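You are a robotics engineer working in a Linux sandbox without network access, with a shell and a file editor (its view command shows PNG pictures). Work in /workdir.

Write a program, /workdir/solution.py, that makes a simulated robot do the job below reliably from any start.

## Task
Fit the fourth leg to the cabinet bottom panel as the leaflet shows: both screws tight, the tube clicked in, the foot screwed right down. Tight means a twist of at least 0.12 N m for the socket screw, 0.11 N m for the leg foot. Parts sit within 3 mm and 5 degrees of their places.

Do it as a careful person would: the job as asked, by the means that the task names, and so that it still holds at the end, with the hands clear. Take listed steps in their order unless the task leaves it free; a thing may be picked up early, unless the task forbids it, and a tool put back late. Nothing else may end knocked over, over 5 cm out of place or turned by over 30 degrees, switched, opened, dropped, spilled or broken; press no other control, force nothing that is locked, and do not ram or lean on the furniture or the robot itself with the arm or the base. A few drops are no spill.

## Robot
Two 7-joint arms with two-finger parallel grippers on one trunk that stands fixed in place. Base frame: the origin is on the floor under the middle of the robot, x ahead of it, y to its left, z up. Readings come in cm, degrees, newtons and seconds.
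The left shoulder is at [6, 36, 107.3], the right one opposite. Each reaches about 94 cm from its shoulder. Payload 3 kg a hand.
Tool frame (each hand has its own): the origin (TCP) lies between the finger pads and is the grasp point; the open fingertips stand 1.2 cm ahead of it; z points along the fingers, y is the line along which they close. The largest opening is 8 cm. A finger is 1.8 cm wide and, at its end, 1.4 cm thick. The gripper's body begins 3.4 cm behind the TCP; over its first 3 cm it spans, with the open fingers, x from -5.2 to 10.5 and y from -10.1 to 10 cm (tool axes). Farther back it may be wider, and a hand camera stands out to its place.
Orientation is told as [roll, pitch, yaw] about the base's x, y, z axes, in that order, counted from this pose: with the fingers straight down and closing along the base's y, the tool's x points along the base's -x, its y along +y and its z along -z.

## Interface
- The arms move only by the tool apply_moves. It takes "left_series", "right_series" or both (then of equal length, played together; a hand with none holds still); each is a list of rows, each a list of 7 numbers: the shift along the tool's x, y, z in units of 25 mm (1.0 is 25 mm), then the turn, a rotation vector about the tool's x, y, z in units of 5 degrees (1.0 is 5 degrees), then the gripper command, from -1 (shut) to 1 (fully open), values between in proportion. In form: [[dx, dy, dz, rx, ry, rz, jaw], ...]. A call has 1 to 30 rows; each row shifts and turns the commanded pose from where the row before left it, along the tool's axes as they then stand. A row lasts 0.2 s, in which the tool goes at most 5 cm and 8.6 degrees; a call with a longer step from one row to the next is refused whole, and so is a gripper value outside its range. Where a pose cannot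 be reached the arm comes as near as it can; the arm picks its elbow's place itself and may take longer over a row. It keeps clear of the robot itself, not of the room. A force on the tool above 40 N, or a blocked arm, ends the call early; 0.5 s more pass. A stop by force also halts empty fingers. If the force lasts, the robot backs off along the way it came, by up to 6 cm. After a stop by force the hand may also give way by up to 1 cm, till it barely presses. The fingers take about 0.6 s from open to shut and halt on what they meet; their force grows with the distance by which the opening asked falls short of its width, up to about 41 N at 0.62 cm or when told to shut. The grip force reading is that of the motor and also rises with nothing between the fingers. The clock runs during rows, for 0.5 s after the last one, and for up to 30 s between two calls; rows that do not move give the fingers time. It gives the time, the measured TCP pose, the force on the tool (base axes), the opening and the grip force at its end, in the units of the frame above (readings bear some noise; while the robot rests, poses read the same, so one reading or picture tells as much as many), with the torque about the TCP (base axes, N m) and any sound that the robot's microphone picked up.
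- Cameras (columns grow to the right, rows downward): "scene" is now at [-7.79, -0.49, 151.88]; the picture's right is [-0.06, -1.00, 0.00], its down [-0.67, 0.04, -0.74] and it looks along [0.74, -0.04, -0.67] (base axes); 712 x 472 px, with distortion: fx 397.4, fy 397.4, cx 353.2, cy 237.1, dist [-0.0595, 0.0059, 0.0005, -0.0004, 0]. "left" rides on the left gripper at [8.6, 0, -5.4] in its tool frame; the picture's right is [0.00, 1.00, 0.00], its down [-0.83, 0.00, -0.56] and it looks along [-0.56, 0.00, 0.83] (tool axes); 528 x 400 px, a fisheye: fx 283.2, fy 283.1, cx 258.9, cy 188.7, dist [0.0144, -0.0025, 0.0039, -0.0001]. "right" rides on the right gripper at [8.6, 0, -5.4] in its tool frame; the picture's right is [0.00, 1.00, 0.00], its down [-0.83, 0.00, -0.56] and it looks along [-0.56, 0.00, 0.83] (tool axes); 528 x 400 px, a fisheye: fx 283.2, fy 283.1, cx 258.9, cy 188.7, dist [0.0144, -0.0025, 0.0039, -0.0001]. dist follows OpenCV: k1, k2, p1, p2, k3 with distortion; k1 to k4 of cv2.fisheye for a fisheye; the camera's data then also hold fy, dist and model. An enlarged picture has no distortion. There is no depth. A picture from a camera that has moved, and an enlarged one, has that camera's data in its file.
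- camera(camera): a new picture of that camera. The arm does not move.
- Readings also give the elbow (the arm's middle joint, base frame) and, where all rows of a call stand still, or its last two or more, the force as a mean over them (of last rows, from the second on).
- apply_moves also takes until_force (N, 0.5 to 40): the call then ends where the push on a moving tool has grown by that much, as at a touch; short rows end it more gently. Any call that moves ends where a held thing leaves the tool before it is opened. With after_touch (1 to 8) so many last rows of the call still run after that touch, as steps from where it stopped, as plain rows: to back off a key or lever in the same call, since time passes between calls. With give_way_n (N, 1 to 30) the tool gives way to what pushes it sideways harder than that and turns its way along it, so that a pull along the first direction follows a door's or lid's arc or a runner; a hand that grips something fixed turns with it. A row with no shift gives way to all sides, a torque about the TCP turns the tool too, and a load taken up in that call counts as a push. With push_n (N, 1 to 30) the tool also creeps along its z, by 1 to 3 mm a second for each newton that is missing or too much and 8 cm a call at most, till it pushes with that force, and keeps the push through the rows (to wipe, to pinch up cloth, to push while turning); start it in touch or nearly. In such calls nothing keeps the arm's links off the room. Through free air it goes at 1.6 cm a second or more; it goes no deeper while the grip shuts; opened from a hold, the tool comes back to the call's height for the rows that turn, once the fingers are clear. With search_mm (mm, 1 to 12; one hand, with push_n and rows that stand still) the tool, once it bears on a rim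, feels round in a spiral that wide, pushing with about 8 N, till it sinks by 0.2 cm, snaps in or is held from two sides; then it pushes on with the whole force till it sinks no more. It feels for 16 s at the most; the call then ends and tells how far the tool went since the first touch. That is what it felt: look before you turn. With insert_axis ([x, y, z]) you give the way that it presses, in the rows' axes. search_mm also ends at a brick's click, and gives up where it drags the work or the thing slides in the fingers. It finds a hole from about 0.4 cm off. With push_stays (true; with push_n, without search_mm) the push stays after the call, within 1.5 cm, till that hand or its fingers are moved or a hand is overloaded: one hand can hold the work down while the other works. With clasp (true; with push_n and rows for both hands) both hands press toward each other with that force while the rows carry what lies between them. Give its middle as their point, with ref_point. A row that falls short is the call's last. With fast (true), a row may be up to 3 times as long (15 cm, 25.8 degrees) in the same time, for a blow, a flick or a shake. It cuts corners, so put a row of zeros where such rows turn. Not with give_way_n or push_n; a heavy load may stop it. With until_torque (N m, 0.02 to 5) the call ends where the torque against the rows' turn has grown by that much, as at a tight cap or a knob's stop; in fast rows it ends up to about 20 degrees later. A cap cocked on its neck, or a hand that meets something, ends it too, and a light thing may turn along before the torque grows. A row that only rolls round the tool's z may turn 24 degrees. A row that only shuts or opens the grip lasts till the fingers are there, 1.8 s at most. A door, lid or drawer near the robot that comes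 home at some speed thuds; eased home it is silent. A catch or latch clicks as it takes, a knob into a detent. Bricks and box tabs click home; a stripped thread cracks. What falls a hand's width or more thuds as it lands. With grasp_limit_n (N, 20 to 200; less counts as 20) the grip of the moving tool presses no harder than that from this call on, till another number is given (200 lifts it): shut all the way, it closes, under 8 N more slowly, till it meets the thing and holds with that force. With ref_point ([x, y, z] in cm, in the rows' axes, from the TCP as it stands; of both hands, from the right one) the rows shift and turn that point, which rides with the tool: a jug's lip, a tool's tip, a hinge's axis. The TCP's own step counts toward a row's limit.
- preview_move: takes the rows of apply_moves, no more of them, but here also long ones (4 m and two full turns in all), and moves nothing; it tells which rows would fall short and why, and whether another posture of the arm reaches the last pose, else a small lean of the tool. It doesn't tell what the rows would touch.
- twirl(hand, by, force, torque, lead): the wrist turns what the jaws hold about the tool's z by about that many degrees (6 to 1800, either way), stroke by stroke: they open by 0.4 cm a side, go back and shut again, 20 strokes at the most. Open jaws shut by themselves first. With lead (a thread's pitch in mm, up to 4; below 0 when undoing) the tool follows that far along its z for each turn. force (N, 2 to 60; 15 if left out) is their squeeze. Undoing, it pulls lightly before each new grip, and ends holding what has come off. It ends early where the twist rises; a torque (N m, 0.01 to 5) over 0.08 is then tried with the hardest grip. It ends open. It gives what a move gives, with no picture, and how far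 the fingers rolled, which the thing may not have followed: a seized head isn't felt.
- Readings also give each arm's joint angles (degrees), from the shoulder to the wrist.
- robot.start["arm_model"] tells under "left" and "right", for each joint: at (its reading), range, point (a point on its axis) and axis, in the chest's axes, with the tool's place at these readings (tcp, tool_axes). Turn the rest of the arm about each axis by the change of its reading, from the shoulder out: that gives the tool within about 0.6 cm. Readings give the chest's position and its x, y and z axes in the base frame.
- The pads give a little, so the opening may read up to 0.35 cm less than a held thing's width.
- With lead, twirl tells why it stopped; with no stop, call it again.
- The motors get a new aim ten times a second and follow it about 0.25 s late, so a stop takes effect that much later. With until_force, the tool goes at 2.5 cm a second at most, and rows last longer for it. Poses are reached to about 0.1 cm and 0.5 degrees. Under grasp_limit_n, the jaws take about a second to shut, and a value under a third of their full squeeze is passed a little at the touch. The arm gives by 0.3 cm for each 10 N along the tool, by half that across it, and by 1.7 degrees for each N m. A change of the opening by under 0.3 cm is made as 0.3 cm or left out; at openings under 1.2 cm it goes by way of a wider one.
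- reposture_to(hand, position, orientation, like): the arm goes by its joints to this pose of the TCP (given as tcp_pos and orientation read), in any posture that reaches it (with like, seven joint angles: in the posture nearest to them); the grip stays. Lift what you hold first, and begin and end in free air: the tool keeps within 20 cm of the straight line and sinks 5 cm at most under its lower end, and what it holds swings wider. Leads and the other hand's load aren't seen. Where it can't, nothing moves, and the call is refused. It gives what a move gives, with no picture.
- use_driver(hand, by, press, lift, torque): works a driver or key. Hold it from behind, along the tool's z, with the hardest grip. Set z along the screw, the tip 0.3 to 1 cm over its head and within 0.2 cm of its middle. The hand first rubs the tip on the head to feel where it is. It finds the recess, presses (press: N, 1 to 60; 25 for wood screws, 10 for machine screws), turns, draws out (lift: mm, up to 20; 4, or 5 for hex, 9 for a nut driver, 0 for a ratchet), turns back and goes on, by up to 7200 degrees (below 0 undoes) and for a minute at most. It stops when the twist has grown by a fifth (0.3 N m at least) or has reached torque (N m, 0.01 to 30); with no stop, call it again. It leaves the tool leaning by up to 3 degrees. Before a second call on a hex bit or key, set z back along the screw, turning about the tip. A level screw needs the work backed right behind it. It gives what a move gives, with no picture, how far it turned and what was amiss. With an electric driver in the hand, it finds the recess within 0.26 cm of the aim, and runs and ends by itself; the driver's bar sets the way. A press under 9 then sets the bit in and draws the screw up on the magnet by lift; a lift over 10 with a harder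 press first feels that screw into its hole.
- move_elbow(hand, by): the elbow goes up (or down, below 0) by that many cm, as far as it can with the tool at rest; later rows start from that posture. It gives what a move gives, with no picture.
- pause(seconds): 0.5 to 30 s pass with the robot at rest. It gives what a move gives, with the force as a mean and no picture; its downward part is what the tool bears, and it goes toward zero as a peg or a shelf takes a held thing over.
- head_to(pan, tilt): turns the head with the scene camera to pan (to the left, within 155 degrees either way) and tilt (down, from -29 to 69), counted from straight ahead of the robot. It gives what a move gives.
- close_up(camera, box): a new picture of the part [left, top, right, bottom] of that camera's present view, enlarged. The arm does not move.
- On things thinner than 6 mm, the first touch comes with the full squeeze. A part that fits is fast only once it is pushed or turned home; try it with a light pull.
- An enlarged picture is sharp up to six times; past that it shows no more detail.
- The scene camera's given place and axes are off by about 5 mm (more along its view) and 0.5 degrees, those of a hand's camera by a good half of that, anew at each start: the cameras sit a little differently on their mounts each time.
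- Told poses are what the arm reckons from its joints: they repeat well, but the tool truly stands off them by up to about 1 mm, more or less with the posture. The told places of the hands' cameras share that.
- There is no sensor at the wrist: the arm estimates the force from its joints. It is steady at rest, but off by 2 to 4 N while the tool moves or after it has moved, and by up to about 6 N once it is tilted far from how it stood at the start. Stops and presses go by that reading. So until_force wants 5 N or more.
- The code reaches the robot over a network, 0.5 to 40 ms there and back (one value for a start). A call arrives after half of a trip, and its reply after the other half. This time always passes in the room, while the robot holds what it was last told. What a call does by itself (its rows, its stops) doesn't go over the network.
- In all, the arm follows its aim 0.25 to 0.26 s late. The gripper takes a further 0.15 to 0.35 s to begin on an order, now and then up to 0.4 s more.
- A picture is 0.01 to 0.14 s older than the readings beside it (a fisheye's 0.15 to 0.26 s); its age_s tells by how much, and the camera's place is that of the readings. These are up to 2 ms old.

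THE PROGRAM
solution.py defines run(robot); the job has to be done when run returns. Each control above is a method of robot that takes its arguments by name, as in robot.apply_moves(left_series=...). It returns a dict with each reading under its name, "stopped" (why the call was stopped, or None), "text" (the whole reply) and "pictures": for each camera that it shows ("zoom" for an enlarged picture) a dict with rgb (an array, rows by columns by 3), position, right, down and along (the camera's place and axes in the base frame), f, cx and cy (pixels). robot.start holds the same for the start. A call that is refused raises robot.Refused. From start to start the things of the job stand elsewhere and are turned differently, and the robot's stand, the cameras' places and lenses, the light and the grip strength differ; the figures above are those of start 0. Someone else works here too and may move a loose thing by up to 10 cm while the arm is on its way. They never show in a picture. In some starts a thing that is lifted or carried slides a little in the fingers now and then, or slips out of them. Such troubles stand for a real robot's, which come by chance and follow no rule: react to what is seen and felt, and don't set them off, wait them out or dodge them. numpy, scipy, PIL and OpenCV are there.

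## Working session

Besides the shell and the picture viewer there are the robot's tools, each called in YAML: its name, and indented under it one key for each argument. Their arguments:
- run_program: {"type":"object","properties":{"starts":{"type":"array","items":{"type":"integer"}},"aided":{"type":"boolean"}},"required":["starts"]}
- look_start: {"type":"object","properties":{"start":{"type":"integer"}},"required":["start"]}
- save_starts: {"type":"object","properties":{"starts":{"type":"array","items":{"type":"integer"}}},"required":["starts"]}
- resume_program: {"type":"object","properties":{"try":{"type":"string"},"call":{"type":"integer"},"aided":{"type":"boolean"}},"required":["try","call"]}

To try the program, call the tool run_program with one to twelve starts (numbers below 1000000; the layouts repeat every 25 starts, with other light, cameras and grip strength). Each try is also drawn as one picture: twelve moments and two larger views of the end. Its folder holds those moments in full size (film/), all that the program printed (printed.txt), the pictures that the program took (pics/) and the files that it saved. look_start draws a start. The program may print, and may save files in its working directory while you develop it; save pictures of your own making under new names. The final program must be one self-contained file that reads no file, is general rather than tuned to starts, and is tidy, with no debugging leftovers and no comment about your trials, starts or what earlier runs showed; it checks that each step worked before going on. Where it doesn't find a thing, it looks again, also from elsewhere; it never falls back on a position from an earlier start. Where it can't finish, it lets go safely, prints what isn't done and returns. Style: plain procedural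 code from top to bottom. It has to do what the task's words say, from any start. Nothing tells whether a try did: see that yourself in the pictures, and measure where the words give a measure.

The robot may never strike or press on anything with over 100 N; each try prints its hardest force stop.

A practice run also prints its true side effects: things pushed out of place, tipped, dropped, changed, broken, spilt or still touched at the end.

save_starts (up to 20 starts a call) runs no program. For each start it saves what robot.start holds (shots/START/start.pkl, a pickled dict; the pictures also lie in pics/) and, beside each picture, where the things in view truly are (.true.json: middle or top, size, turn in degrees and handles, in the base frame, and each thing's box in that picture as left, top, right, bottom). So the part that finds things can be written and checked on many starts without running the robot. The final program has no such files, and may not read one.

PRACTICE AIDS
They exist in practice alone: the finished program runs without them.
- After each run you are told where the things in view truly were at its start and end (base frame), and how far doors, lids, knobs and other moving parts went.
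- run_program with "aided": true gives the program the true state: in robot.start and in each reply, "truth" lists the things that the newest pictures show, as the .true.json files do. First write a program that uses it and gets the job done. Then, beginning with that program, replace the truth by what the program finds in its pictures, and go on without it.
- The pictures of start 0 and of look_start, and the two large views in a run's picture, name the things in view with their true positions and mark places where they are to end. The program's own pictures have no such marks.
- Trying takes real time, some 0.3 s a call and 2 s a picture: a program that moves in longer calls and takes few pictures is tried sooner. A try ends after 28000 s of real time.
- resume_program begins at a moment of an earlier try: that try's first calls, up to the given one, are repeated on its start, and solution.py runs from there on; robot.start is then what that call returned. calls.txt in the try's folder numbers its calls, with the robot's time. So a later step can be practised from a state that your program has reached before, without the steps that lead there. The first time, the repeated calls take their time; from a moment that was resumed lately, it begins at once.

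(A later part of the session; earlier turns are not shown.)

```bash
cd /workdir; cat src/d_looking.py
```

```text
# ---------------------------------------------------------------- looking

LENSES = {}                                   # a full picture of each camera
MOUNTS = {}                                   # the told pose of each hand camera in its tool frame
FAULTS = {'scene': LEVEL, 'left': LEVEL, 'right': LEVEL}  # each camera's true pose, seen from its told one


def around(points, margin):
    """The corners of boxes about the points."""
    corners = np.array(list(itertools.product((-1, 1), repeat=3))) * margin
    return (np.atleast_2d(points)[:, None] + corners).reshape(-1, 3)


def look(camera, points):
    """An enlarged picture that shows the points, with the hand's own fingers and load marked as hidden."""
    lens = LENSES[camera]
    if camera == 'scene':
        local = apply(inv(camera_pose(lens) @ FAULTS[camera]), points)
        flat = local[:, :2] / local[:, 2:]
    else:
        command('pause', seconds=0.5)
        local = apply(inv(tool(camera) @ MOUNTS[camera]), points)
        side = norm(local[:, :2], axis=1, keepdims=True) + 1e-6
        flat = local[:, :2] / side * np.arctan2(side, local[:, 2:])
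    pixels = flat * lens['f'] + [lens['cx'], lens['cy']]
    size = np.array(lens['rgb'].shape[1::-1])
    low = np.clip(pixels.min(0), 0, size - 60)
    high = np.clip(pixels.max(0), low + 60, size)
    view = make_view(command('close_up', camera=camera, box=[int(edge) for edge in (*low, *high)])['pictures']['zoom'])
    if camera != 'scene':
        view['pose'][:3, 3] = (tool(camera) @ MOUNTS[camera])[:3, 3]
    view['pose'] = view['pose'] @ FAULTS[camera]
    if camera != 'scene':
        margin = int(0.12 * pixels_per_cm(view, tool(camera)[:3, 3]))
        view['fingers'] = view['hidden'] = silhouette(view, fingers(width(camera)), tool(camera) @ shift(z=-0.3), margin)
        if camera in HELD:
            name, in_hand = HELD[camera]
            view['hidden'] = view['fingers'] | silhouette(view, SHAPES[name], tool(camera) @ in_hand, margin)
    return view


def loose(names):
    """Those of the things that should be lying somewhere on the table."""
    return [name for name in names if name not in DONE and all(name != load[0] for load in HELD.values())]


def survey():
    """Find everything with the head camera. What still is where it was known to be keeps its pose."""
    for hand in SIDE:
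        park(hand)
    left, right = EDGES.get('left', 66), EDGES.get('right', -60)
    corners = [(53, min(left, 75), TABLE), (53, max(right, -65), TABLE), (95, 0, TABLE + 24)]
    view = look('scene', np.array(corners))
    evidence = table_evidence(view)
    for name in [name for name in THINGS if name in PLACES]:
        pose, share = refine_standing(view, evidence, name, PLACES[name])
        if share > 0.45 and np.abs(outline(SHAPES[name], pose) - outline(SHAPES[name], PLACES[name])).max() < 2:
            explain(view, evidence, name, pose)
        else:
            del PLACES[name]
    for names in SEARCH_ORDER:
        for name, pose in seek(view, evidence, [name for name in loose(names) if name not in PLACES]).items():
            PLACES[name] = pose
            explain(view, evidence, name, pose)


def notice(view, sought=None):
    """Correct the poses of the things that a hand camera's picture shows. Gives the names of those seen."""
    evidence = table_evidence(view)
    seen = []
    for name in [name for name in THINGS if name in PLACES]:
        known = PLACES[name]
        points = apply(known, np.vstack([part['inner'] for part in SHAPES[name] if part['colour'] != 'any']))
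        shown = in_picture(view, points).mean()
        judged = shown > 0.45 and (name == sought or name not in ('panel', 'driver'))
        if judged:
            fits = [refine_standing(view, evidence, name, known)]
            if (name in ('foot', 'tube') or name == sought and LET_GO[name] and name != 'panel') and shown > 0.9:
                other = search(view, evidence, name, possible_rests(name, middle(SHAPES[name], known), 6))
                if other[1] > 0.4:
                    fits.append(other)
            scores = [agreement(view, evidence, SHAPES[name], pose)[0] for pose, _ in fits]
            pose, share = fits[-1] if scores[-1] > 1.03 * scores[0] else fits[0]
            if share > (0.45 if name == 'tube' else 0.6):
                PLACES[name] = pose @ turn(X, 180) if name == 'tube' and pose[:3, 2] @ known[:3, 2] < 0 else pose
                seen.append(name)
        if shown > 0 and (name in seen or not judged):
            explain(view, evidence, name, PLACES[name])
    return seen, evidence


def sight(hand, name):
    """Look at the thing from where the hand is. It is trouble if it is gone or has been moved."""
    before = middle(SHAPES[name], PLACES[name])
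    view = look(hand, around(outline(SHAPES[name], PLACES[name]), [5, 5, 0]))
    seen, evidence = notice(view, name)
    if name not in seen:
        del PLACES[name]
        raise Trouble(f'the {name} is not where it was')
    if norm(middle(SHAPES[name], PLACES[name]) - before) > 4.5:
        raise Trouble(f'the {name} has been moved')
    return view, evidence


def view_poses(point, spot, yaws=range(0, 360, 15), leans=(0, -15, 15, -30, 30)):
    """Tool poses, with costs, that have the point at the given spot of the tool frame."""
    return [(abs(lean) / 8, pointing(point, yaw, lean) @ shift(*-np.array(spot, float))) for yaw in yaws for lean in leans]


def go_to_any(hand, options, ignore=()):
    """Go to the best of the poses. Gives that pose."""
    opening, load = max(OPENING[hand], width(hand)), HELD.get(hand)
    options = [(cost + detour(hand, pose), pose) for cost, pose in options]
    ranked = best_first(options, lambda pose: strain(hand, [pose], opening, load, ignore))
    for _, pose in itertools.islice(ranked, 8):
        if travel(hand, pose):
            return pose
    raise Trouble(f'the {hand} hand finds no place to go to')


def inspect(name):
    """Look down on the thing with the nearer hand's camera, which tells better how it lies."""
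    point = middle(SHAPES[name], PLACES[name])
    hand = 'right' if point[1] < 5 else 'left'
    park(OTHER[hand])
    go_to_any(hand, view_poses(point, (0, 0, 18 if name == 'driver' else 12)))
    sight(hand, name)


def ensure_known(name):
    """Find a thing whose place is not known: with the head camera, then from above with the hands' cameras."""
    if name not in PLACES:
        survey()
    for hand, y in (('right', -8), ('right', -32), ('left', 14), ('left', 42)):
        if name not in PLACES and hand not in HELD:
            park(OTHER[hand])
            spot = np.array([78, y, TABLE])
            go_to_any(hand, view_poses(spot, (-6, 0, 28), yaws=(0,), leans=(0, 15)))
            view = look(hand, around(spot, [22, 20, 0]))
            PLACES.update(seek(view, notice(view)[1], [name]))
    if name not in PLACES:
        raise Trouble(f'the {name} is not to be found')


def sight_holes():
    """Measure the seat's holes from where the left hand is. Gives the picture and the holes' pixels."""
    view = look('left', around(seat()[:3, 3], [6.5, 6.5, 0]))
    found = find_holes(view, seat())
    if not found:
        del PLACES['panel']
        raise Trouble('the holes for the socket are not where they were')
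    PLACES['panel'] = found[0] @ inv(SEAT)
    return view, found[1]


def align_head_camera():
    """Measure the seat, and shift all that the head camera has found by the error that it made there."""
    park('right')
    rough = seat()[:3, 3]
    go_to_any('left', view_poses(rough, (0, 0, 19)))
    sight_holes()
    error = shift(*seat()[:3, 3] - rough)
    PLACES.update({name: error @ pose for name, pose in PLACES.items() if name != 'panel'})
    EDGES.update(near=EDGES['near'] + error[0, 3], left=EDGES['left'] + error[1, 3], right=EDGES['right'] + error[1, 3])
    FAULTS['scene'] = inv(camera_pose(LENSES['scene'])) @ error @ camera_pose(LENSES['scene']) @ FAULTS['scene']


def calibrate_hand_camera():
    """Find how the left camera truly sits, from four views of the seat's holes."""
    park('right')
    point = seat()[:3, 3]

    def stations(yaw):
        return [pointing(point, yaw + half_turn) @ shift(*-np.array(spot))
                for half_turn, spot in ((0, (2, 4, 17)), (0, (0, 0, 5)), (-180, (0, 0, 5)), (-180, (2, 4, 17)))]

    options = [(0, stations(yaw)) for yaw in range(0, 360, 10)]
    options = [(detour('left', poses[0]), poses) for _, poses in options]
    _, poses = next(best_first(options, lambda poses: strain('left', poses, 8)), (0, []))
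    shots = []
    for pose in poses:
        go('left', pose)
        shots.append(sight_holes())
    if not shots:
        raise Trouble('the seat cannot be seen from all sides')

    def residuals(values):
        fault = shift(*values[:3]) @ turn(values[3:6])
        holes = apply(shift(*values[6:9]) @ seat() @ turn(Z, values[9]), PEG_HOLES + SCREW_HOLES)
        misses = [back_project(dict(view, pose=view['pose'] @ fault), pixels, holes[0, 2]) - holes for view, pixels in shots]
        return np.r_[np.ravel(misses) / 0.015, values[:3] / 0.3, values[3:6] / 0.4, values[8] / 0.04]

    fit = least_squares(residuals, np.zeros(10))
    if np.abs(fit.fun[:-7]).max() * 0.015 > 0.15:
        raise Trouble('the panel moved while it was measured')
    FAULTS['left'] = FAULTS['left'] @ shift(*fit.x[:3]) @ turn(fit.x[3:6])
    PLACES['panel'] = shift(*fit.x[6:9]) @ seat() @ turn(Z, fit.x[9]) @ inv(SEAT)


def sight_seat(yaws=range(0, 360, 15)):
    """Look past the left hand's load at the seat, and measure the holes or the socket there."""
    load = HELD.get('left')
    depth = max(11, outline(SHAPES[load[0]], load[1])[:, 2].max() + (TUBE_TOP + 3 if 'tube' in DONE else 6)) if load else 11
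    go_to_any('left', view_poses(seat()[:3, 3], (5, 0, depth), yaws, (0, 15)))
    if 'socket' not in DONE:
        return sight_holes()[0]
    view = look('left', around(outline(SHAPES['socket'], seat()), [1.2, 1.2, 0]))
    pose, share = fit_socket(view, seat())
    if share < 0.5:
        del PLACES['panel']
        raise Trouble('the socket is not where it was')
    PLACES['panel'] = pose @ inv(SEAT)
    return view


def fit_socket(view, expected):
    if 'tube' in DONE:
        view = dict(view, hidden=view['hidden'] | silhouette(view, leg()[2:3], expected, 12))
    return fit_outline(view, SHAPES['socket'], slid(expected), (0.5, 0.5, 5), (1.2, 0.5, 0.2, 0.1))


def show_load(margin):
    """Hold the left hand's load over the white panel. Gives a picture of its end."""
    name, in_hand = HELD['left']
    points = outline(SHAPES[name], in_hand)
    tip = np.array([0, 0, points[:, 2].max()])
    sight_line = tip - MOUNTS['left'][:3, 3]
    options = [(cost + height / 6 + norm(spot) / 8, pose)
               for spot in ((0, 0), (2, -4), (-2, -4), (3, 0), (-3, 0), (2, 4), (-2, 4)) for height in (2, 5, 9)
               for cost, pose in view_poses(apply(PLACES['panel'], (*spot, PANEL_TOP)),
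                                            tip + sight_line * height / sight_line[2], range(0, 360, 30), (0, 15))]
    go_to_any('left', options)
    view = look('left', around(apply(tool('left'), points[points[:, 2] > tip[2] - 4.5]), margin))
    view['hidden'] = view['fingers'] | silhouette(view, SHAPES['panel'][2:], PLACES['panel'], 8)
    return view


def measure_load():
    """See how the left hand's load sits in the fingers."""
    name, in_hand = HELD['left']
    view = show_load(2.0 if name == 'driver' else 0.9)
    here = tool('left')

    def posed(values):
        return here @ shift(*values[:3]) @ about(0.6 * Z, turn([*values[3:5], 0])) @ in_hand @ turn(Z, values[5])

    if name == 'driver':
        tip, contrast = find_tip(view, here @ in_hand)
        pivot = apply(here, -6 * Z)
        pose = about(pivot, swing(apply(here, in_hand[:3, 3]) - pivot, tip - pivot)) @ here @ in_hand
        shown = contrast > 0.025
    else:
        spreads = (0.3, 0.06, 0.3, 1, 9, 7) if LET_GO[name] else (0.12, 0.06, 0.2, 1, 3, 5)
        spreads = (0.05, 0.06, 0.1, 15, 5, 5) if name == 'screw' else spreads
        pose, share = fit_outline(view, SHAPES[name], posed, spreads, (0.8, 0.4, 0.2, 0.1))
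        shown = share > 0.35
        if name == 'screw':
            # Its hole sets a slightly leaning screw straight, so the hand need not make up for all of the lean.
            lean = turn_vector(swing(pose[:3, 2], (here @ in_hand)[:3, 2]))
            pose = about(pose[:3, 3], turn(unit(lean), min(norm(lean) / 2, 2.5))) @ pose
    if not shown:
        raise Trouble(f'the {name} does not show in the fingers as it should')
    HELD['left'] = name, inv(here) @ pose


def sight_tool_block():
    """Look down on the tool block with the right camera. The driver stands in its middle."""
    park('left')
    go_to_any('right', view_poses(apply(PLACES['tool block'], 7 * Z), (-14, 0, 22), (0, 15, -15), (0, 15)))
    sight('right', 'tool block')
    block = PLACES['tool block']
    PLACES['driver'] = shift(*block[:3, 3]) @ turn(Z, wrap(heading(block[:3, 0]), 90)) @ STANCES['driver'][0]


def check_driver(hand, name):
    """Seen from the side, the driver's distance is unsure, so this only checks that it is still there."""
    known = PLACES[name]
    sight(hand, name)
    if distance(PLACES[name], known) > 2:
        raise Trouble('the driver has been moved')
    PLACES[name] = known


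def screws_in_block(view, evidence):
    """The poses of the screws that stand in their block. They may lean in their holes."""
    block = PLACES['screw block']
    evidence = {'steel': np.where(silhouette(view, SHAPES['screw block'][1:], block), evidence['steel'], -0.3)}
    shown = [rod('steel', 0.57, 0.8, 1.6)] + SHAPES['screw'][2:]
    fits = [refine(view, evidence, shown, lambda values: shift(*values[:2]) @ block @ shift(*stand)
                   @ about(0.3 * Z, turn([*values[2:], 0])), (0.06, 0.06, 12, 12), stiffness=0.01) for stand in SCREW_STANDS]
    return [pose for pose, share in fits if share > 0.5 and angle_between(pose[:3, 2], Z) < 32]


def sight_screw(hand, name):
    """Look at the screw block, and measure the screw that is nearest to the one aimed at.

    A leaning screw is noted as upright over its tip, with y along its lean: fingers that close that way set it straight.
    """
    screws = screws_in_block(*sight(hand, 'screw block'))
    if not screws:
        raise BlockEmpty('there is no screw in the block')
    pose = min(screws, key=lambda pose: distance(pose, PLACES[name]))
    height, across = (0.2, pose[:3, 2]) if angle_between(pose[:3, 2], Z) > 6.5 else (1.8, tool(hand)[:3, 1])
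    PLACES[name] = shift(*apply(pose, height * Z) - height * Z) @ turn(Z, heading(across) - 90)


def sight_fallen_screw(hand, name):
    """Correct the lying screw's pose. Gives False if it does not show from where the hand is."""
    point = middle(SHAPES[name], PLACES[name])
    pose, likeness = spot_screw(look(hand, around(point, [3.5, 3.5, 0])), point)
    if likeness > 0.22:
        PLACES[name] = pose
    return likeness > 0.22


def find_fallen_screw():
    """Look down from all sides where a screw has left the hand or may have been knocked over, then farther off."""
    park('right')
    points = LET_GO['screw'][:-4:-1] + [PLACES['screw block'][:3, 3]]
    stations = [(point, yaw) for yaw in (-120, 60, -30, 150) for point in points]
    stations += [(points[0] + (x, y, 0), -90) for x, y in ((0, 22), (0, -22), (-16, 10), (-16, -10), (12, 10), (12, -10))]
    for point, yaw in stations:
        PLACES.pop('screw', None)
        point = np.array([*point[:2], TABLE])
        with contextlib.suppress(Trouble):
            go_to_any('left', view_poses(point, (0, 0, 20), range(yaw - 45, yaw + 46, 15), (0, 15, -15)))
            pose, likeness = spot_screw(look('left', around(point, [15, 15, 0])), point)
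            if likeness > 0.2:
                point = middle(SHAPES['screw'], pose)
                options = [(cost + depth / 3 - 6 * min(room(np.linspace(point, (aim @ MOUNTS['left'])[:3, 3], 15)[2:]), 1.2), aim)
                           for depth in (9, 14) for cost, aim in view_poses(point, (3, 0, depth))]
                go_to_any('left', options)
                PLACES['screw'] = pose
                if sight_fallen_screw('left', 'screw'):
                    LET_GO['screw'].append(point)
                    return
    raise Trouble('a screw is not to be found')


def sight_stand(stand):
    """Look past the left hand's load at a hole of the screw block. Gives the pose of a screw that stands in it."""
    mouth = apply(PLACES['screw block'], (*stand[:2], 3))
    go_to_any('left', view_poses(mouth, (6, 0, 9), leans=(0, 15)))
    spots = [centre for centre, _ in round_spots(look('left', around(mouth, [2, 2, 0])), mouth) if norm(centre - mouth) < 1.5]
    if not spots:
        raise Trouble('the screw block is not where it was')
    return shift(*spots[0][:2], TABLE + stand[2])


def end_views(hand):
    """Tool poses, with costs, from which the camera has a free view of an end of the tube."""
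    ends = [end for end in (PLACES['tube'], PLACES['tube'] @ turn(X, 180)) if end[2, 2] > -0.5]
    for end, azimuth, elevation, yaw in itertools.product(ends, (0, -25, 25), (40, 55, 68), range(0, 360, 30)):
        point = apply(end, [0, 0, TUBE_LENGTH / 2])
        bearing = heading(end[:3, 2] if end[2, 2] < 0.5 else SHOULDER[hand] - point) + azimuth
        way = (turn(Z, bearing) @ turn(Y, -elevation))[:3, 0]
        upright = pointing(point, yaw)
        aim = swing((upright @ MOUNTS[hand] @ turn(X, 10))[:3, 2], -way) @ upright
        aim[:3, 3] += point + 15 * way - (aim @ MOUNTS[hand])[:3, 3]
        if room(point + np.outer(range(2, 15), way), ['tube']) > 1.8:
            yield abs(azimuth) / 20 + elevation / 8 + angle_between(aim[:3, 2], -Z) / 20, aim


def face_tube():
    """Look at one end of the tube, and turn its known pose so that z points to the countersunk end."""
    for _ in range(3):
        axis = PLACES['tube'][:3, 2]
        hand = 'right' if PLACES['tube'][1, 3] < 10 else 'left'
        park(OTHER[hand])
        go_to_any(hand, list(end_views(hand)))
        sight(hand, 'tube')
        if abs(PLACES['tube'][:3, 2] @ axis) > 0.9:
            break
    else:
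        raise Trouble('the tube does not lie as it seemed')
    eye = (tool(hand) @ MOUNTS[hand])[:3, 3]
    pose = max((PLACES['tube'], PLACES['tube'] @ turn(X, 180)), key=lambda pose: pose[:3, 2] @ (eye - pose[:3, 3]))
    end = pose @ shift(z=TUBE_LENGTH / 2)
    view = look(hand, around(end[:3, 3], 1.9))
    countersunk = fit_tube_end(view, end, COUNTERSUNK_END) > fit_tube_end(view, end, CHAMFERED_END) - 0.06
    PLACES['tube'] = pose if countersunk else pose @ turn(X, 180)
```

```bash
cd /workdir; cat src/e_handling.py
```

```text
# ---------------------------------------------------------------- handling

ALL_ROUND = range(0, 360, 15)
LEANS = (0, 15, -15, 30, -30, 45, -45)
# Heights and rolls of the tool with which a block can be lifted, and those with which it can only be slid.
FIRM, SHALLOW = [(2.3, 0), (2.3, 7), (2.7, 0), (2.7, 7)], [(3.2, 0), (3.2, 7), (2.3, 14), (2.7, 14), (3.0, 10)]
# For each thing: the opening to come with, and the widths that the fingers may then find.
GRIPS = {'panel': (7.4, 5.05), 'driver': (8.0, 4.2), 'screw block': (6.2, 4.95), 'parts block': (7.4, 5.95),
         'screwdriver': (5.6, 3.0), 'socket': (6.8, 4.1), 'screw': (3.1, 0.95, 0.65, 2.05), 'tube': (5.2, 3.3),
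         'foot': (7.4, 5.05, 2.05)}
# Each thing that fits the left hand from above is gripped at this height in its own frame.
GRIP_HEIGHT = {'socket': 2.0, 'screw': SCREW_LENGTH + 0.4, 'tube': TUBE_LENGTH / 2 - 1.7, 'foot': FOOT_HEIGHT - 0.2}


def grasps(hands, position, leans=(0,), yaws=ALL_ROUND, rolls=(0,), back=0.0):
    """Ways to grip a thing, as cost, hand and tool pose in the thing's frame. The first lean is the best."""
    return [(abs(abs(lean) - abs(leans[0])) / 8 + abs(roll) / 2, hand, pointing(position, yaw, lean, roll) @ shift(z=-back))
            for hand in hands for yaw in yaws for lean in leans for roll in rolls]


def from_above(name, leans=(0,)):
    return grasps(['left'], (0, 0, GRIP_HEIGHT[name]), leans)


def side_grasps(hands, z, leans):
    """Ways to grip a rod across its axis, at that height in its own frame."""
    leans = [side * lean for lean in leans for side in (-1, 1)]
    return [(cost + 3 * back, hand, grasp) for back in (0.2, 0.5, 0.8)
            for cost, hand, grasp in grasps(hands, (0, 0, z), leans, np.arange(0, 360, 7.5), back=back)]


def block_grasps(ways, farthest=3.6):
    """Ways to grip a block across its width, for each height and roll of the tool."""
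    return [(cost + abs(x) / 2 + 3 * (z - 2.3), hand, grasp) for x in {0, -3.6, 3.6, -farthest, farthest} for z, roll in ways
            for cost, hand, grasp in grasps(SIDE, (x, 0, z), LEANS, (0, 180), {roll, -roll})]


def pinches(hands, spots, yaws, leans):
    """Ways to pinch a lying screw with the very fingertips. The spots have a cost and a place over the ground."""
    return [(cost + abs(wrap(yaw, 90)) / 10, hand,
             inv(STANCES['screw'][0]) @ pointing((x, y, 0.55), yaw, lean) @ shift(-lean / 110, 0, -0.88))
            for hand in hands for cost, x, y in spots for yaw in yaws for lean in leans]


def stud_grasps(hands, leans):
    """Ways to grip the foot by its stud."""
    return [(cost, hand, DOWN @ grasp) for cost, hand, grasp in grasps(hands, (0, 0, -0.5), leans, back=0.1)]


def carrying_grasps(name):
    """Ways to grip a thing in order to stand it somewhere else."""
    if name == 'screw':
        leans = (0, 12, 25, -20, -40)
        across = pinches(SIDE, [(0, 0.58, 0), (1, -0.3, 0), (2, 1.2, 0), (3, -1, 0)],
                         [yaw for yaw in ALL_ROUND if abs(wrap(yaw, 180)) <= 30], leans)
        by_the_ends = pinches(SIDE, [(4, -0.14, 0), (8, -0.14, 0.55), (8, -0.14, -0.55)], (75, 90, 105, -75, -90, -105), leans)
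        return across + by_the_ends
    if name.endswith('block'):
        return block_grasps(FIRM)
    if name == 'tube' and abs(PLACES[name][2, 2]) < 0.5:
        return [option for z in (0, -2.3, 2.3) for option in side_grasps(SIDE, z, (90, 75, 105, 60, 120, 45, 135))]
    if name == 'screwdriver':
        return side_grasps(SIDE, 0, (90, 75, 105, 60, 120))
    if name == 'driver':
        return [option for z in (15.5, 13.5, 18.5) for option in grasps(SIDE, (-0.7, 0, z), (90, 75, 105, 120, 135), [0])
                + grasps(SIDE, (-0.7, 0, z), (-90, -75, -105, -120, -60, -45), [180])]
    if name == 'foot' and PLACES[name][2, 2] < -0.5:
        return stud_grasps(SIDE, LEANS)
    return grasps(SIDE, (0, 0, GRIP_HEIGHT[name]), LEANS + ((60, -60) if name == 'foot' else ()))


def holds(hand, name):
    return hand in HELD and HELD[hand][0] == name


def holder(name):
    return next((hand for hand in SIDE if holds(hand, name)), None)


def holds_from_above(name):
    return holds('left', name) and HELD['left'][1][2, 2] < -0.9


def width_fits(hand, name):
    return any(abs(width(hand) - size) < 0.45 for size in GRIPS[name][1:])


def standoff(name):
    """How far before a grasp the hand stops to look."""
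    return 6.0 if name == 'driver' else 10.0


def parting_opening(name):
    return min(GRIPS[name][0], 2 * GRIPS[name][1])


def grip_strain(hand, name, pose, opening, way):
    """The strain of coming to grip the thing, or of leaving it, with the tool at the pose."""
    # At a screw, the fingertips are meant to come close to the ground.
    poses = [shift(z=0.6 * (name == 'screw')) @ pose @ shift(z=-back) for back in (0, 3, way)]
    return 6 * abs(pose[2, 1]) + strain(hand, poses, opening, ignore=[name], needed=0.25 - 0.15 * repeats())


def ranked_goals(hand, name, grasp, goals):
    """The goals, which are (cost, pose of the thing), as far as the hand can take the thing there."""
    reached = stretch(hand, np.array([goal for _, goal in goals]).reshape(-1, 4, 4) @ grasp) <= REACH
    return best_first(itertools.compress(goals, reached),
                      lambda goal: grip_strain(hand, name, goal @ grasp, parting_opening(name), 0.6 * standoff(name)))


def ranked_grasps(name, pose, options, goals=None):
    """The grasps that are possible with the thing at the pose and, if there are goals, at one of these."""
    def penalty(option):
        hand, grasp = option
        cost = grip_strain(hand, name, pose @ grasp, GRIPS[name][0], standoff(name))
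        if goals is not None and cost < np.inf:
            cost += next(ranked_goals(hand, name, grasp, goals), [np.inf])[0]
        return cost

    options = [option for option in options if (pose @ option[2])[2, 2] < -0.45]
    return best_first([(cost + detour(hand, pose @ grasp @ shift(z=-standoff(name))), (hand, grasp))
                       for cost, hand, grasp in options], penalty)


def grip(hand, name, pose, back):
    """Feel the way to the pose and shut the fingers there. If the thing is not there, go back again."""
    settle(hand, pose @ shift(z=-back))
    if not move(hand, pose @ shift(z=-0.5 * (name == 'screw')), step=0.5, until_force=10) and name == 'screw':
        move(hand, pose, step=0.07, until_force=5)
    if distance(tool(hand), pose) < 0.5:
        set_opening(hand, 0, grasp_limit_n=20 if name == 'screw' else 200)
        if width_fits(hand, name):
            return
        set_opening(hand, GRIPS[name][0])
    move(hand, pose @ shift(z=-back - 2))
    raise Trouble(f'the {hand} hand did not get hold of the {name}')


def lift_off(hand, rise):
    """Lift the load. What can roll is at once taken away from the table's edge, as far as there is room."""
    name, in_hand = HELD[hand]
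    start = tool(hand)
    wanted = np.clip(EDGES['near'] + 11 - (start @ in_hand)[0, 3], 0, 8) * (name in ('foot', 'tube'))
    ways = [(wanted * share, side * wanted * share) for share in (1, 0.5) for side in (0, 0.6, -0.6)] * bool(wanted)
    for way in ways:
        poses = [shift(*np.multiply(way, share), 0.4 + (rise - 0.4) * share ** 2) @ start for share in np.linspace(0, 1, 6)]
        if strain(hand, poses[1:], width(hand), HELD[hand], needed=0.6) < np.inf:
            follow(hand, rows_along(hand, poses))
            return
    move(hand, shift(z=rise) @ start, step=1.5)


def take(name, options, goals=None, find=sight, rise=4.0):
    """Look at the thing from close by, grip it and lift it. Gives the hand, or None if no grasp is possible."""
    options = [option for option in options if option[1] not in HELD]
    looked_from = None
    for _ in range(5):
        for _, (hand, grasp) in itertools.islice(ranked_grasps(name, PLACES[name], options, goals), 6):
            pose = PLACES[name] @ grasp
            before = pose @ shift(z=-standoff(name))
            near = looked_from == hand and distance(tool(hand), before) < 4 and turn_between(tool(hand), before) < 35
            park(OTHER[hand])
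            OPENING[hand] = GRIPS[name][0]
            if travel(hand, before, then=[pose]):
                break
        else:
            return None
        if near:
            known = PLACES.pop(name)
            grip(hand, name, pose, 3)
            HELD[hand] = name, inv(grasp)
            if name not in GRIP_HEIGHT:
                HOMES.setdefault(name, known)
            if rise:
                lift_off(hand, rise)
            return hand
        find(hand, name)
        looked_from = hand
    raise Trouble(f'the {name} does not keep its place')


def release(hand, back=6.0):
    name = lose(hand)
    set_opening(hand, min(max(parting_opening(name), width(hand) + 0.8), 8))
    move(hand, tool(hand) @ shift(z=-back), step=2)


def go_over(hand, goals, height):
    """Carry the load to that height over the best of the goals. Gives the goal, and the tool's pose for it."""
    name, in_hand = HELD[hand]
    park(OTHER[hand])
    goals = [(cost + detour(hand, goal @ inv(in_hand)), goal) for cost, goal in goals]
    for _, goal in itertools.islice(ranked_goals(hand, name, inv(in_hand), goals), 6):
        pose = goal @ inv(in_hand)
        if travel(hand, shift(z=height) @ pose, then=[pose]):
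            return goal, pose
    raise Trouble(f'the {hand} hand cannot take the {name} to its place')


def set_down(hand, goals):
    name, _ = HELD[hand]
    goal, pose = go_over(hand, goals, 2.0)
    move(hand, shift(z=-1.0) @ pose, step=0.4, until_force=6)
    if tool(hand)[2, 3] > pose[2, 3] + 1.0:
        move(hand, shift(z=4) @ pose)
        raise Trouble(f'something is in the way of the {name}')
    release(hand)
    PLACES[name] = goal


def free_spots(name, turns, extra_cost, stance=None):
    """Poses on the table, with costs, where the thing has room: its present stance or another, shifted and turned."""
    if stance is None:
        stance = shift(*-PLACES[name][:2, 3], -TABLE) @ PLACES[name]
    goals = []
    for spot in grid((EDGES['near'] + 2.6, 84), (EDGES['right'] + 3, EDGES['left'] - 3), 2.0):
        for angle in turns:
            goal = shift(*spot, TABLE) @ turn(Z, angle) @ stance
            points = apply(goal, thing_skin(name))
            if on_table(points, 1.0).all() and (extra := extra_cost(goal)) < np.inf:
                space = room(points, [name])
                if space > 0.8:
                    rolling_off = max(EDGES['near'] + 10 - spot[0], 0) / 4 * (name in ('foot', 'tube'))
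                    goals.append((extra + abs(angle) / 60 + 3 * max(2.5 - space, 0) + rolling_off, goal))
    return goals


def spots_for_left(name, grip_points):
    """Free spots where the left hand can come down on all these points of the upright thing."""
    here = PLACES.get(name, LEVEL)
    stance = STANCES[name][-1 if name == 'tube' else 0]
    tilt = here[:3, 2] * [1, 1, 0]
    upright = swing(here[:3, 2], Z) @ here if norm(tilt) > 0.5 else here
    stance = turn(Z, heading(upright[:3, 0])) @ stance

    def extra_cost(goal):
        if goal[1, 3] > max(here[1, 3], 0) + 24:
            return np.inf
        reached = max(stretch('left', pointing(point)) for point in apply(goal, grip_points)) < REACH - 1.7
        return distance(goal, here) / 20 if reached else np.inf

    def hand_room(point):
        poses = [(0, pointing(point, yaw)) for yaw in range(-180, 60, 45)]
        return next(best_first(poses, lambda pose: strain('left', [pose], GRIPS[name][0], ignore=[name])), [np.inf])[0]

    spots = free_spots(name, (0, -40, 40, -80, 80), extra_cost, stance)
    return [(cost + max(map(hand_room, apply(goal, grip_points))), goal) for cost, goal in spots]


def spots_for_screw_block():
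    return spots_for_left('screw block', np.add(SCREW_STANDS, GRIP_HEIGHT['screw'] * Z))


def lift(name, goals):
    """Pick the thing up, with whichever hand can take it to one of the goals. Gives that hand, or None."""
    find = sight_fallen_screw if name == 'screw' else sight
    return holder(name) or take(name, carrying_grasps(name), goals, find)


def clear_away(name):
    """Stand a thing on the right, where it has room all round. The screw block only makes room for a fallen screw."""
    def extra_cost(goal):
        if stretch('right', pointing(goal[:3, 3])) > REACH - 5 or middle(SHAPES[name], goal)[1] > -20:
            return np.inf
        near = room(apply(goal, around(middle(SHAPES[name]), np.ptp(outline(SHAPES[name]), axis=0) / 2 + 2)), [name])
        return 3 * (3 - near) + (-goal[0, 2] if name == 'tube' else distance(goal, PLACES[name]) / 20)

    if name == 'screw block':
        goals = [(cost, goal) for cost, goal in spots_for_screw_block() if distance(goal, PLACES['screw']) > 12]
    else:
        goals = free_spots(name, range(-180, 180, 45) if name == 'tube' else (0, -45, 45), extra_cost)
    hand = lift(name, goals)
    if hand:
        set_down(hand, goals)
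    return bool(hand)


def spots_near(name, pose):
    """Poses, with costs, that are the given one or nearly, and in which the thing has room."""
    spots = [(2 * norm(way) + abs(angle) / 5, shift(*way) @ about(middle(SHAPES[name], pose), turn(Z, angle)) @ pose)
             for way in grid((-3, 3.1), (-3, 3.1), 1.0) if norm(way) < 3.2 for angle in (0, -14, 14)]
    return [(cost, spot) for cost, spot in spots
            if on_table(points := apply(spot, thing_skin(name)), 0).all() and room(points, [name]) > 0.4]


def drag(name, options, goal, find=sight):
    """Slide the thing to the goal without lifting it. Gives False if no grasp is possible."""
    hand = take(name, options, [(0, goal)], find, rise=0)
    if hand:
        try:
            move(hand, goal @ inv(HELD[hand][1]), step=0.8)
        finally:
            if hand in HELD:
                dragged = tool(hand) @ HELD[hand][1]
                PLACES[name] = shift(*dragged[:2, 3], TABLE) @ turn(Z, heading(dragged[:3, 0]))
                release(hand)
    return bool(hand)


def ease_out(name, goals):
    """Slide a block a little, to where there is room for a firm grip."""
    def penalty(spot):
        return next(ranked_grasps(name, spot, carrying_grasps(name), goals), [np.inf])[0]

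    spots = [(cost / 4, spot) for cost, spot in spots_near(name, PLACES[name]) if distance(spot, PLACES[name]) > 2.5]
    return any(drag(name, block_grasps(FIRM + SHALLOW, 4.5), spot) for _, spot in itertools.islice(best_first(spots, penalty), 4))


def carry(name, spots):
    """Stand the thing at the best of the goals that spots() gives. What hems it in is cleared away first."""
    goals = spots()
    hand = lift(name, goals)
    if not hand and name.endswith('block') and ease_out(name, goals):
        hand = lift(name, goals)
    others = ['screw block'] * (name == 'screw') + ['foot', 'tube'] + ['parts block'] * ('socket' in DONE)
    for other in others:
        if not hand and other != name and other in PLACES and (other == 'screw block' or other not in HOMES):
            hemmed = gaps(apply(PLACES[name], thing_skin(name)), SHAPES[other], PLACES[other]).min() < 4
            if (hemmed or other == 'parts block' and name != 'screw') and clear_away(other):
                goals = spots()
                hand = lift(name, goals)
    if not hand:
        raise Trouble(f'no hand can move the {name}')
    set_down(hand, goals)


def fetch(name, options, goals=None):
    """Get the thing into the left hand. If that hand cannot take it where it is, it is brought nearer first."""
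    if not holder(name):
        ensure_known(name)
        if take(name, options, goals):
            return
    carry(name, lambda: spots_for_left(name, [(0, 0, GRIP_HEIGHT[name])]))
    if not take(name, options, goals):
        raise Trouble(f'the left hand cannot take the {name}')


def lay_out(name, options, stance):
    """Lay the thing in the open, in that stance, so that one of the grasps becomes possible."""
    def spots():
        here = tool(holder(name)) if holder(name) else PLACES[name]
        goals = free_spots(name, range(-180, 180, 45), lambda goal: 0, stance)
        for spot, yaw in itertools.product(grid((-8, 9), (-8, 9), 4), range(0, 360, 45)):
            goal = PLACES['panel'] @ shift(*spot, PANEL_TOP) @ turn(Z, yaw) @ stance
            if room(apply(shift(z=3) @ goal, thing_skin(name)), [name]) > 2.8:
                goals.append((0, goal))
        goals = [(cost + distance(goal, here) / 8, goal) for cost, goal in goals
                 if stretch(options[0][1], pointing(goal[:3, 3])) < REACH + 10]
        rated = ((cost + next(ranked_grasps(name, goal, options), [np.inf])[0], goal)
                 for cost, goal in sorted(goals, key=lambda option: option[0]))
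        return list(itertools.islice((option for option in rated if option[0] < np.inf), 80))

    carry(name, spots)


def take_anyhow(name, options, stance, at_once=True):
    """Take the thing by one of the grasps. Where it lies badly for these, it is first laid in the open."""
    if not (at_once and not holder(name) and take(name, options)):
        lay_out(name, options, stance)
        if not take(name, options):
            raise Trouble(f'the {options[0][1]} hand cannot take the {name}')


def hand_over(giver, pairs):
    """Pass the load to the other hand, low and well over the table in case it falls. Gives the two tools' poses.

    Each pair has poses for the giving and the taking tool. It is shifted and turned to where there is room.
    """
    taker, (name, in_hand) = OTHER[giver], HELD[giver]
    opening = GRIPS[name][0]
    if taker in HELD:
        raise Trouble(f'the {taker} hand is not free to take the {name}')
    options = []
    for giving, taking in pairs:
        points = outline(SHAPES[name], giving @ in_hand)
        bottom = points[points[:, 2].argmin()]
        if gaps(apply(taking, hand_skin(opening)), HAND_BODY, giving).min() > 0.5:
            for (x, y), height, angle in itertools.product(grid((64, 81), (-20, 21), 4), (3, 6, 9, 13, 18), range(-30, 31, 15)):
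                motion = shift(x, y, TABLE + height) @ turn(Z, angle) @ shift(*-bottom)
                options.append((height / 2 + max(76 - x, 0) / 2 + abs(angle) / 20, (motion @ giving, motion @ taking)))

    def penalty(pair):
        if max(stretch(giver, pair[0]), stretch(taker, pair[1])) > REACH - 2:
            return np.inf
        return (strain(giver, [shift(z=-1) @ pair[0]], width(giver), HELD[giver])
                + sum(strain(hand, [shift(z=-1) @ pose @ shift(z=-back) for back in (0, 7)], opening)
                      for hand, pose in zip((giver, taker), pair)))

    for _, (giving, taking) in itertools.islice(best_first(options, penalty), 6):
        park(taker)
        OPENING[taker] = opening
        if travel(giver, giving):
            settle(giver, giving)
            if taker == 'right':
                # Rows that tilt the hand this far forward would take its wrist round the wrong way.
                reposture(taker, pointing((62, -14, 108), 25, 52), [40, 8, -20, 135, -10, -20, 10])
            if travel(taker, taking @ shift(z=-7), then=[taking]):
                break
    else:
        raise Trouble(f'the hands find no place to pass the {name}')
    grip(taker, name, taking, 4.5)
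    HELD[taker] = name, inv(taking) @ giving @ in_hand
    release(giver, 7)
    park(giver)
    return giving, taking


def pass_to_left():
    """The right hand has the tube or the foot by its lower end. The left one takes it by the upper end."""
    name, in_hand = HELD['right']
    lean = angle_between(in_hand[:3, 2], -Z) / 2
    pairs = []
    for taking in (pointing((0, 0, 0), -90, lean), pointing((0, 0, 0), 90, -lean)):
        givings = [taking @ inv(pointing((0, 0, GRIP_HEIGHT[name]), yaw)) @ inv(in_hand) for yaw in np.arange(0, 360, 7.5)]
        pairs.append((min(givings, key=lambda giving: giving[2, 2]), taking))
    hand_over('right', pairs)


def feel_for_hole(hand, force, radius_mm):
    """Press straight down and feel round in a spiral till the load sinks in."""
    pose = tool(hand)
    follow(hand, rows_along(hand, [pose] * 2), push_n=force, search_mm=radius_mm, insert_axis=list(-pose[2, :3]))


def lower_into(goals, height, force, slack, feel=False):
    """Lower the left hand's load from that height onto its goal, till it bears within slack of it.

    Where it lands on a rim, it is tried a little to the side, first in the way that the camera judges worst.
    """
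    goal, pose = go_over('left', goals, height + 1.5)
    for x, y in ((0, 0), (1, 0), (-1, 0), (0, 1), (0, -1), (2, 0), (-2, 0), (3, 0), (-3, 0)):
        aim = shift(*(0.09 * (x * pose[:3, 0] + y * pose[:3, 1]))[:2]) @ pose
        settle('left', shift(z=height) @ aim)
        move('left', shift(z=-0.5) @ aim, step=0.15, until_force=force)
        if feel and tool('left')[2, 3] > pose[2, 3] + slack:
            feel_for_hole('left', force, 3)
        if tool('left')[2, 3] < pose[2, 3] + slack:
            return goal
        move('left', shift(z=pose[2, 3] + height - tool('left')[2, 3]) @ tool('left'))
    raise Trouble(f'the {HELD["left"][0]} does not go in')


def any_turn(pose):
    return [(0, pose @ turn(Z, yaw)) for yaw in range(0, 360, 10)]
```

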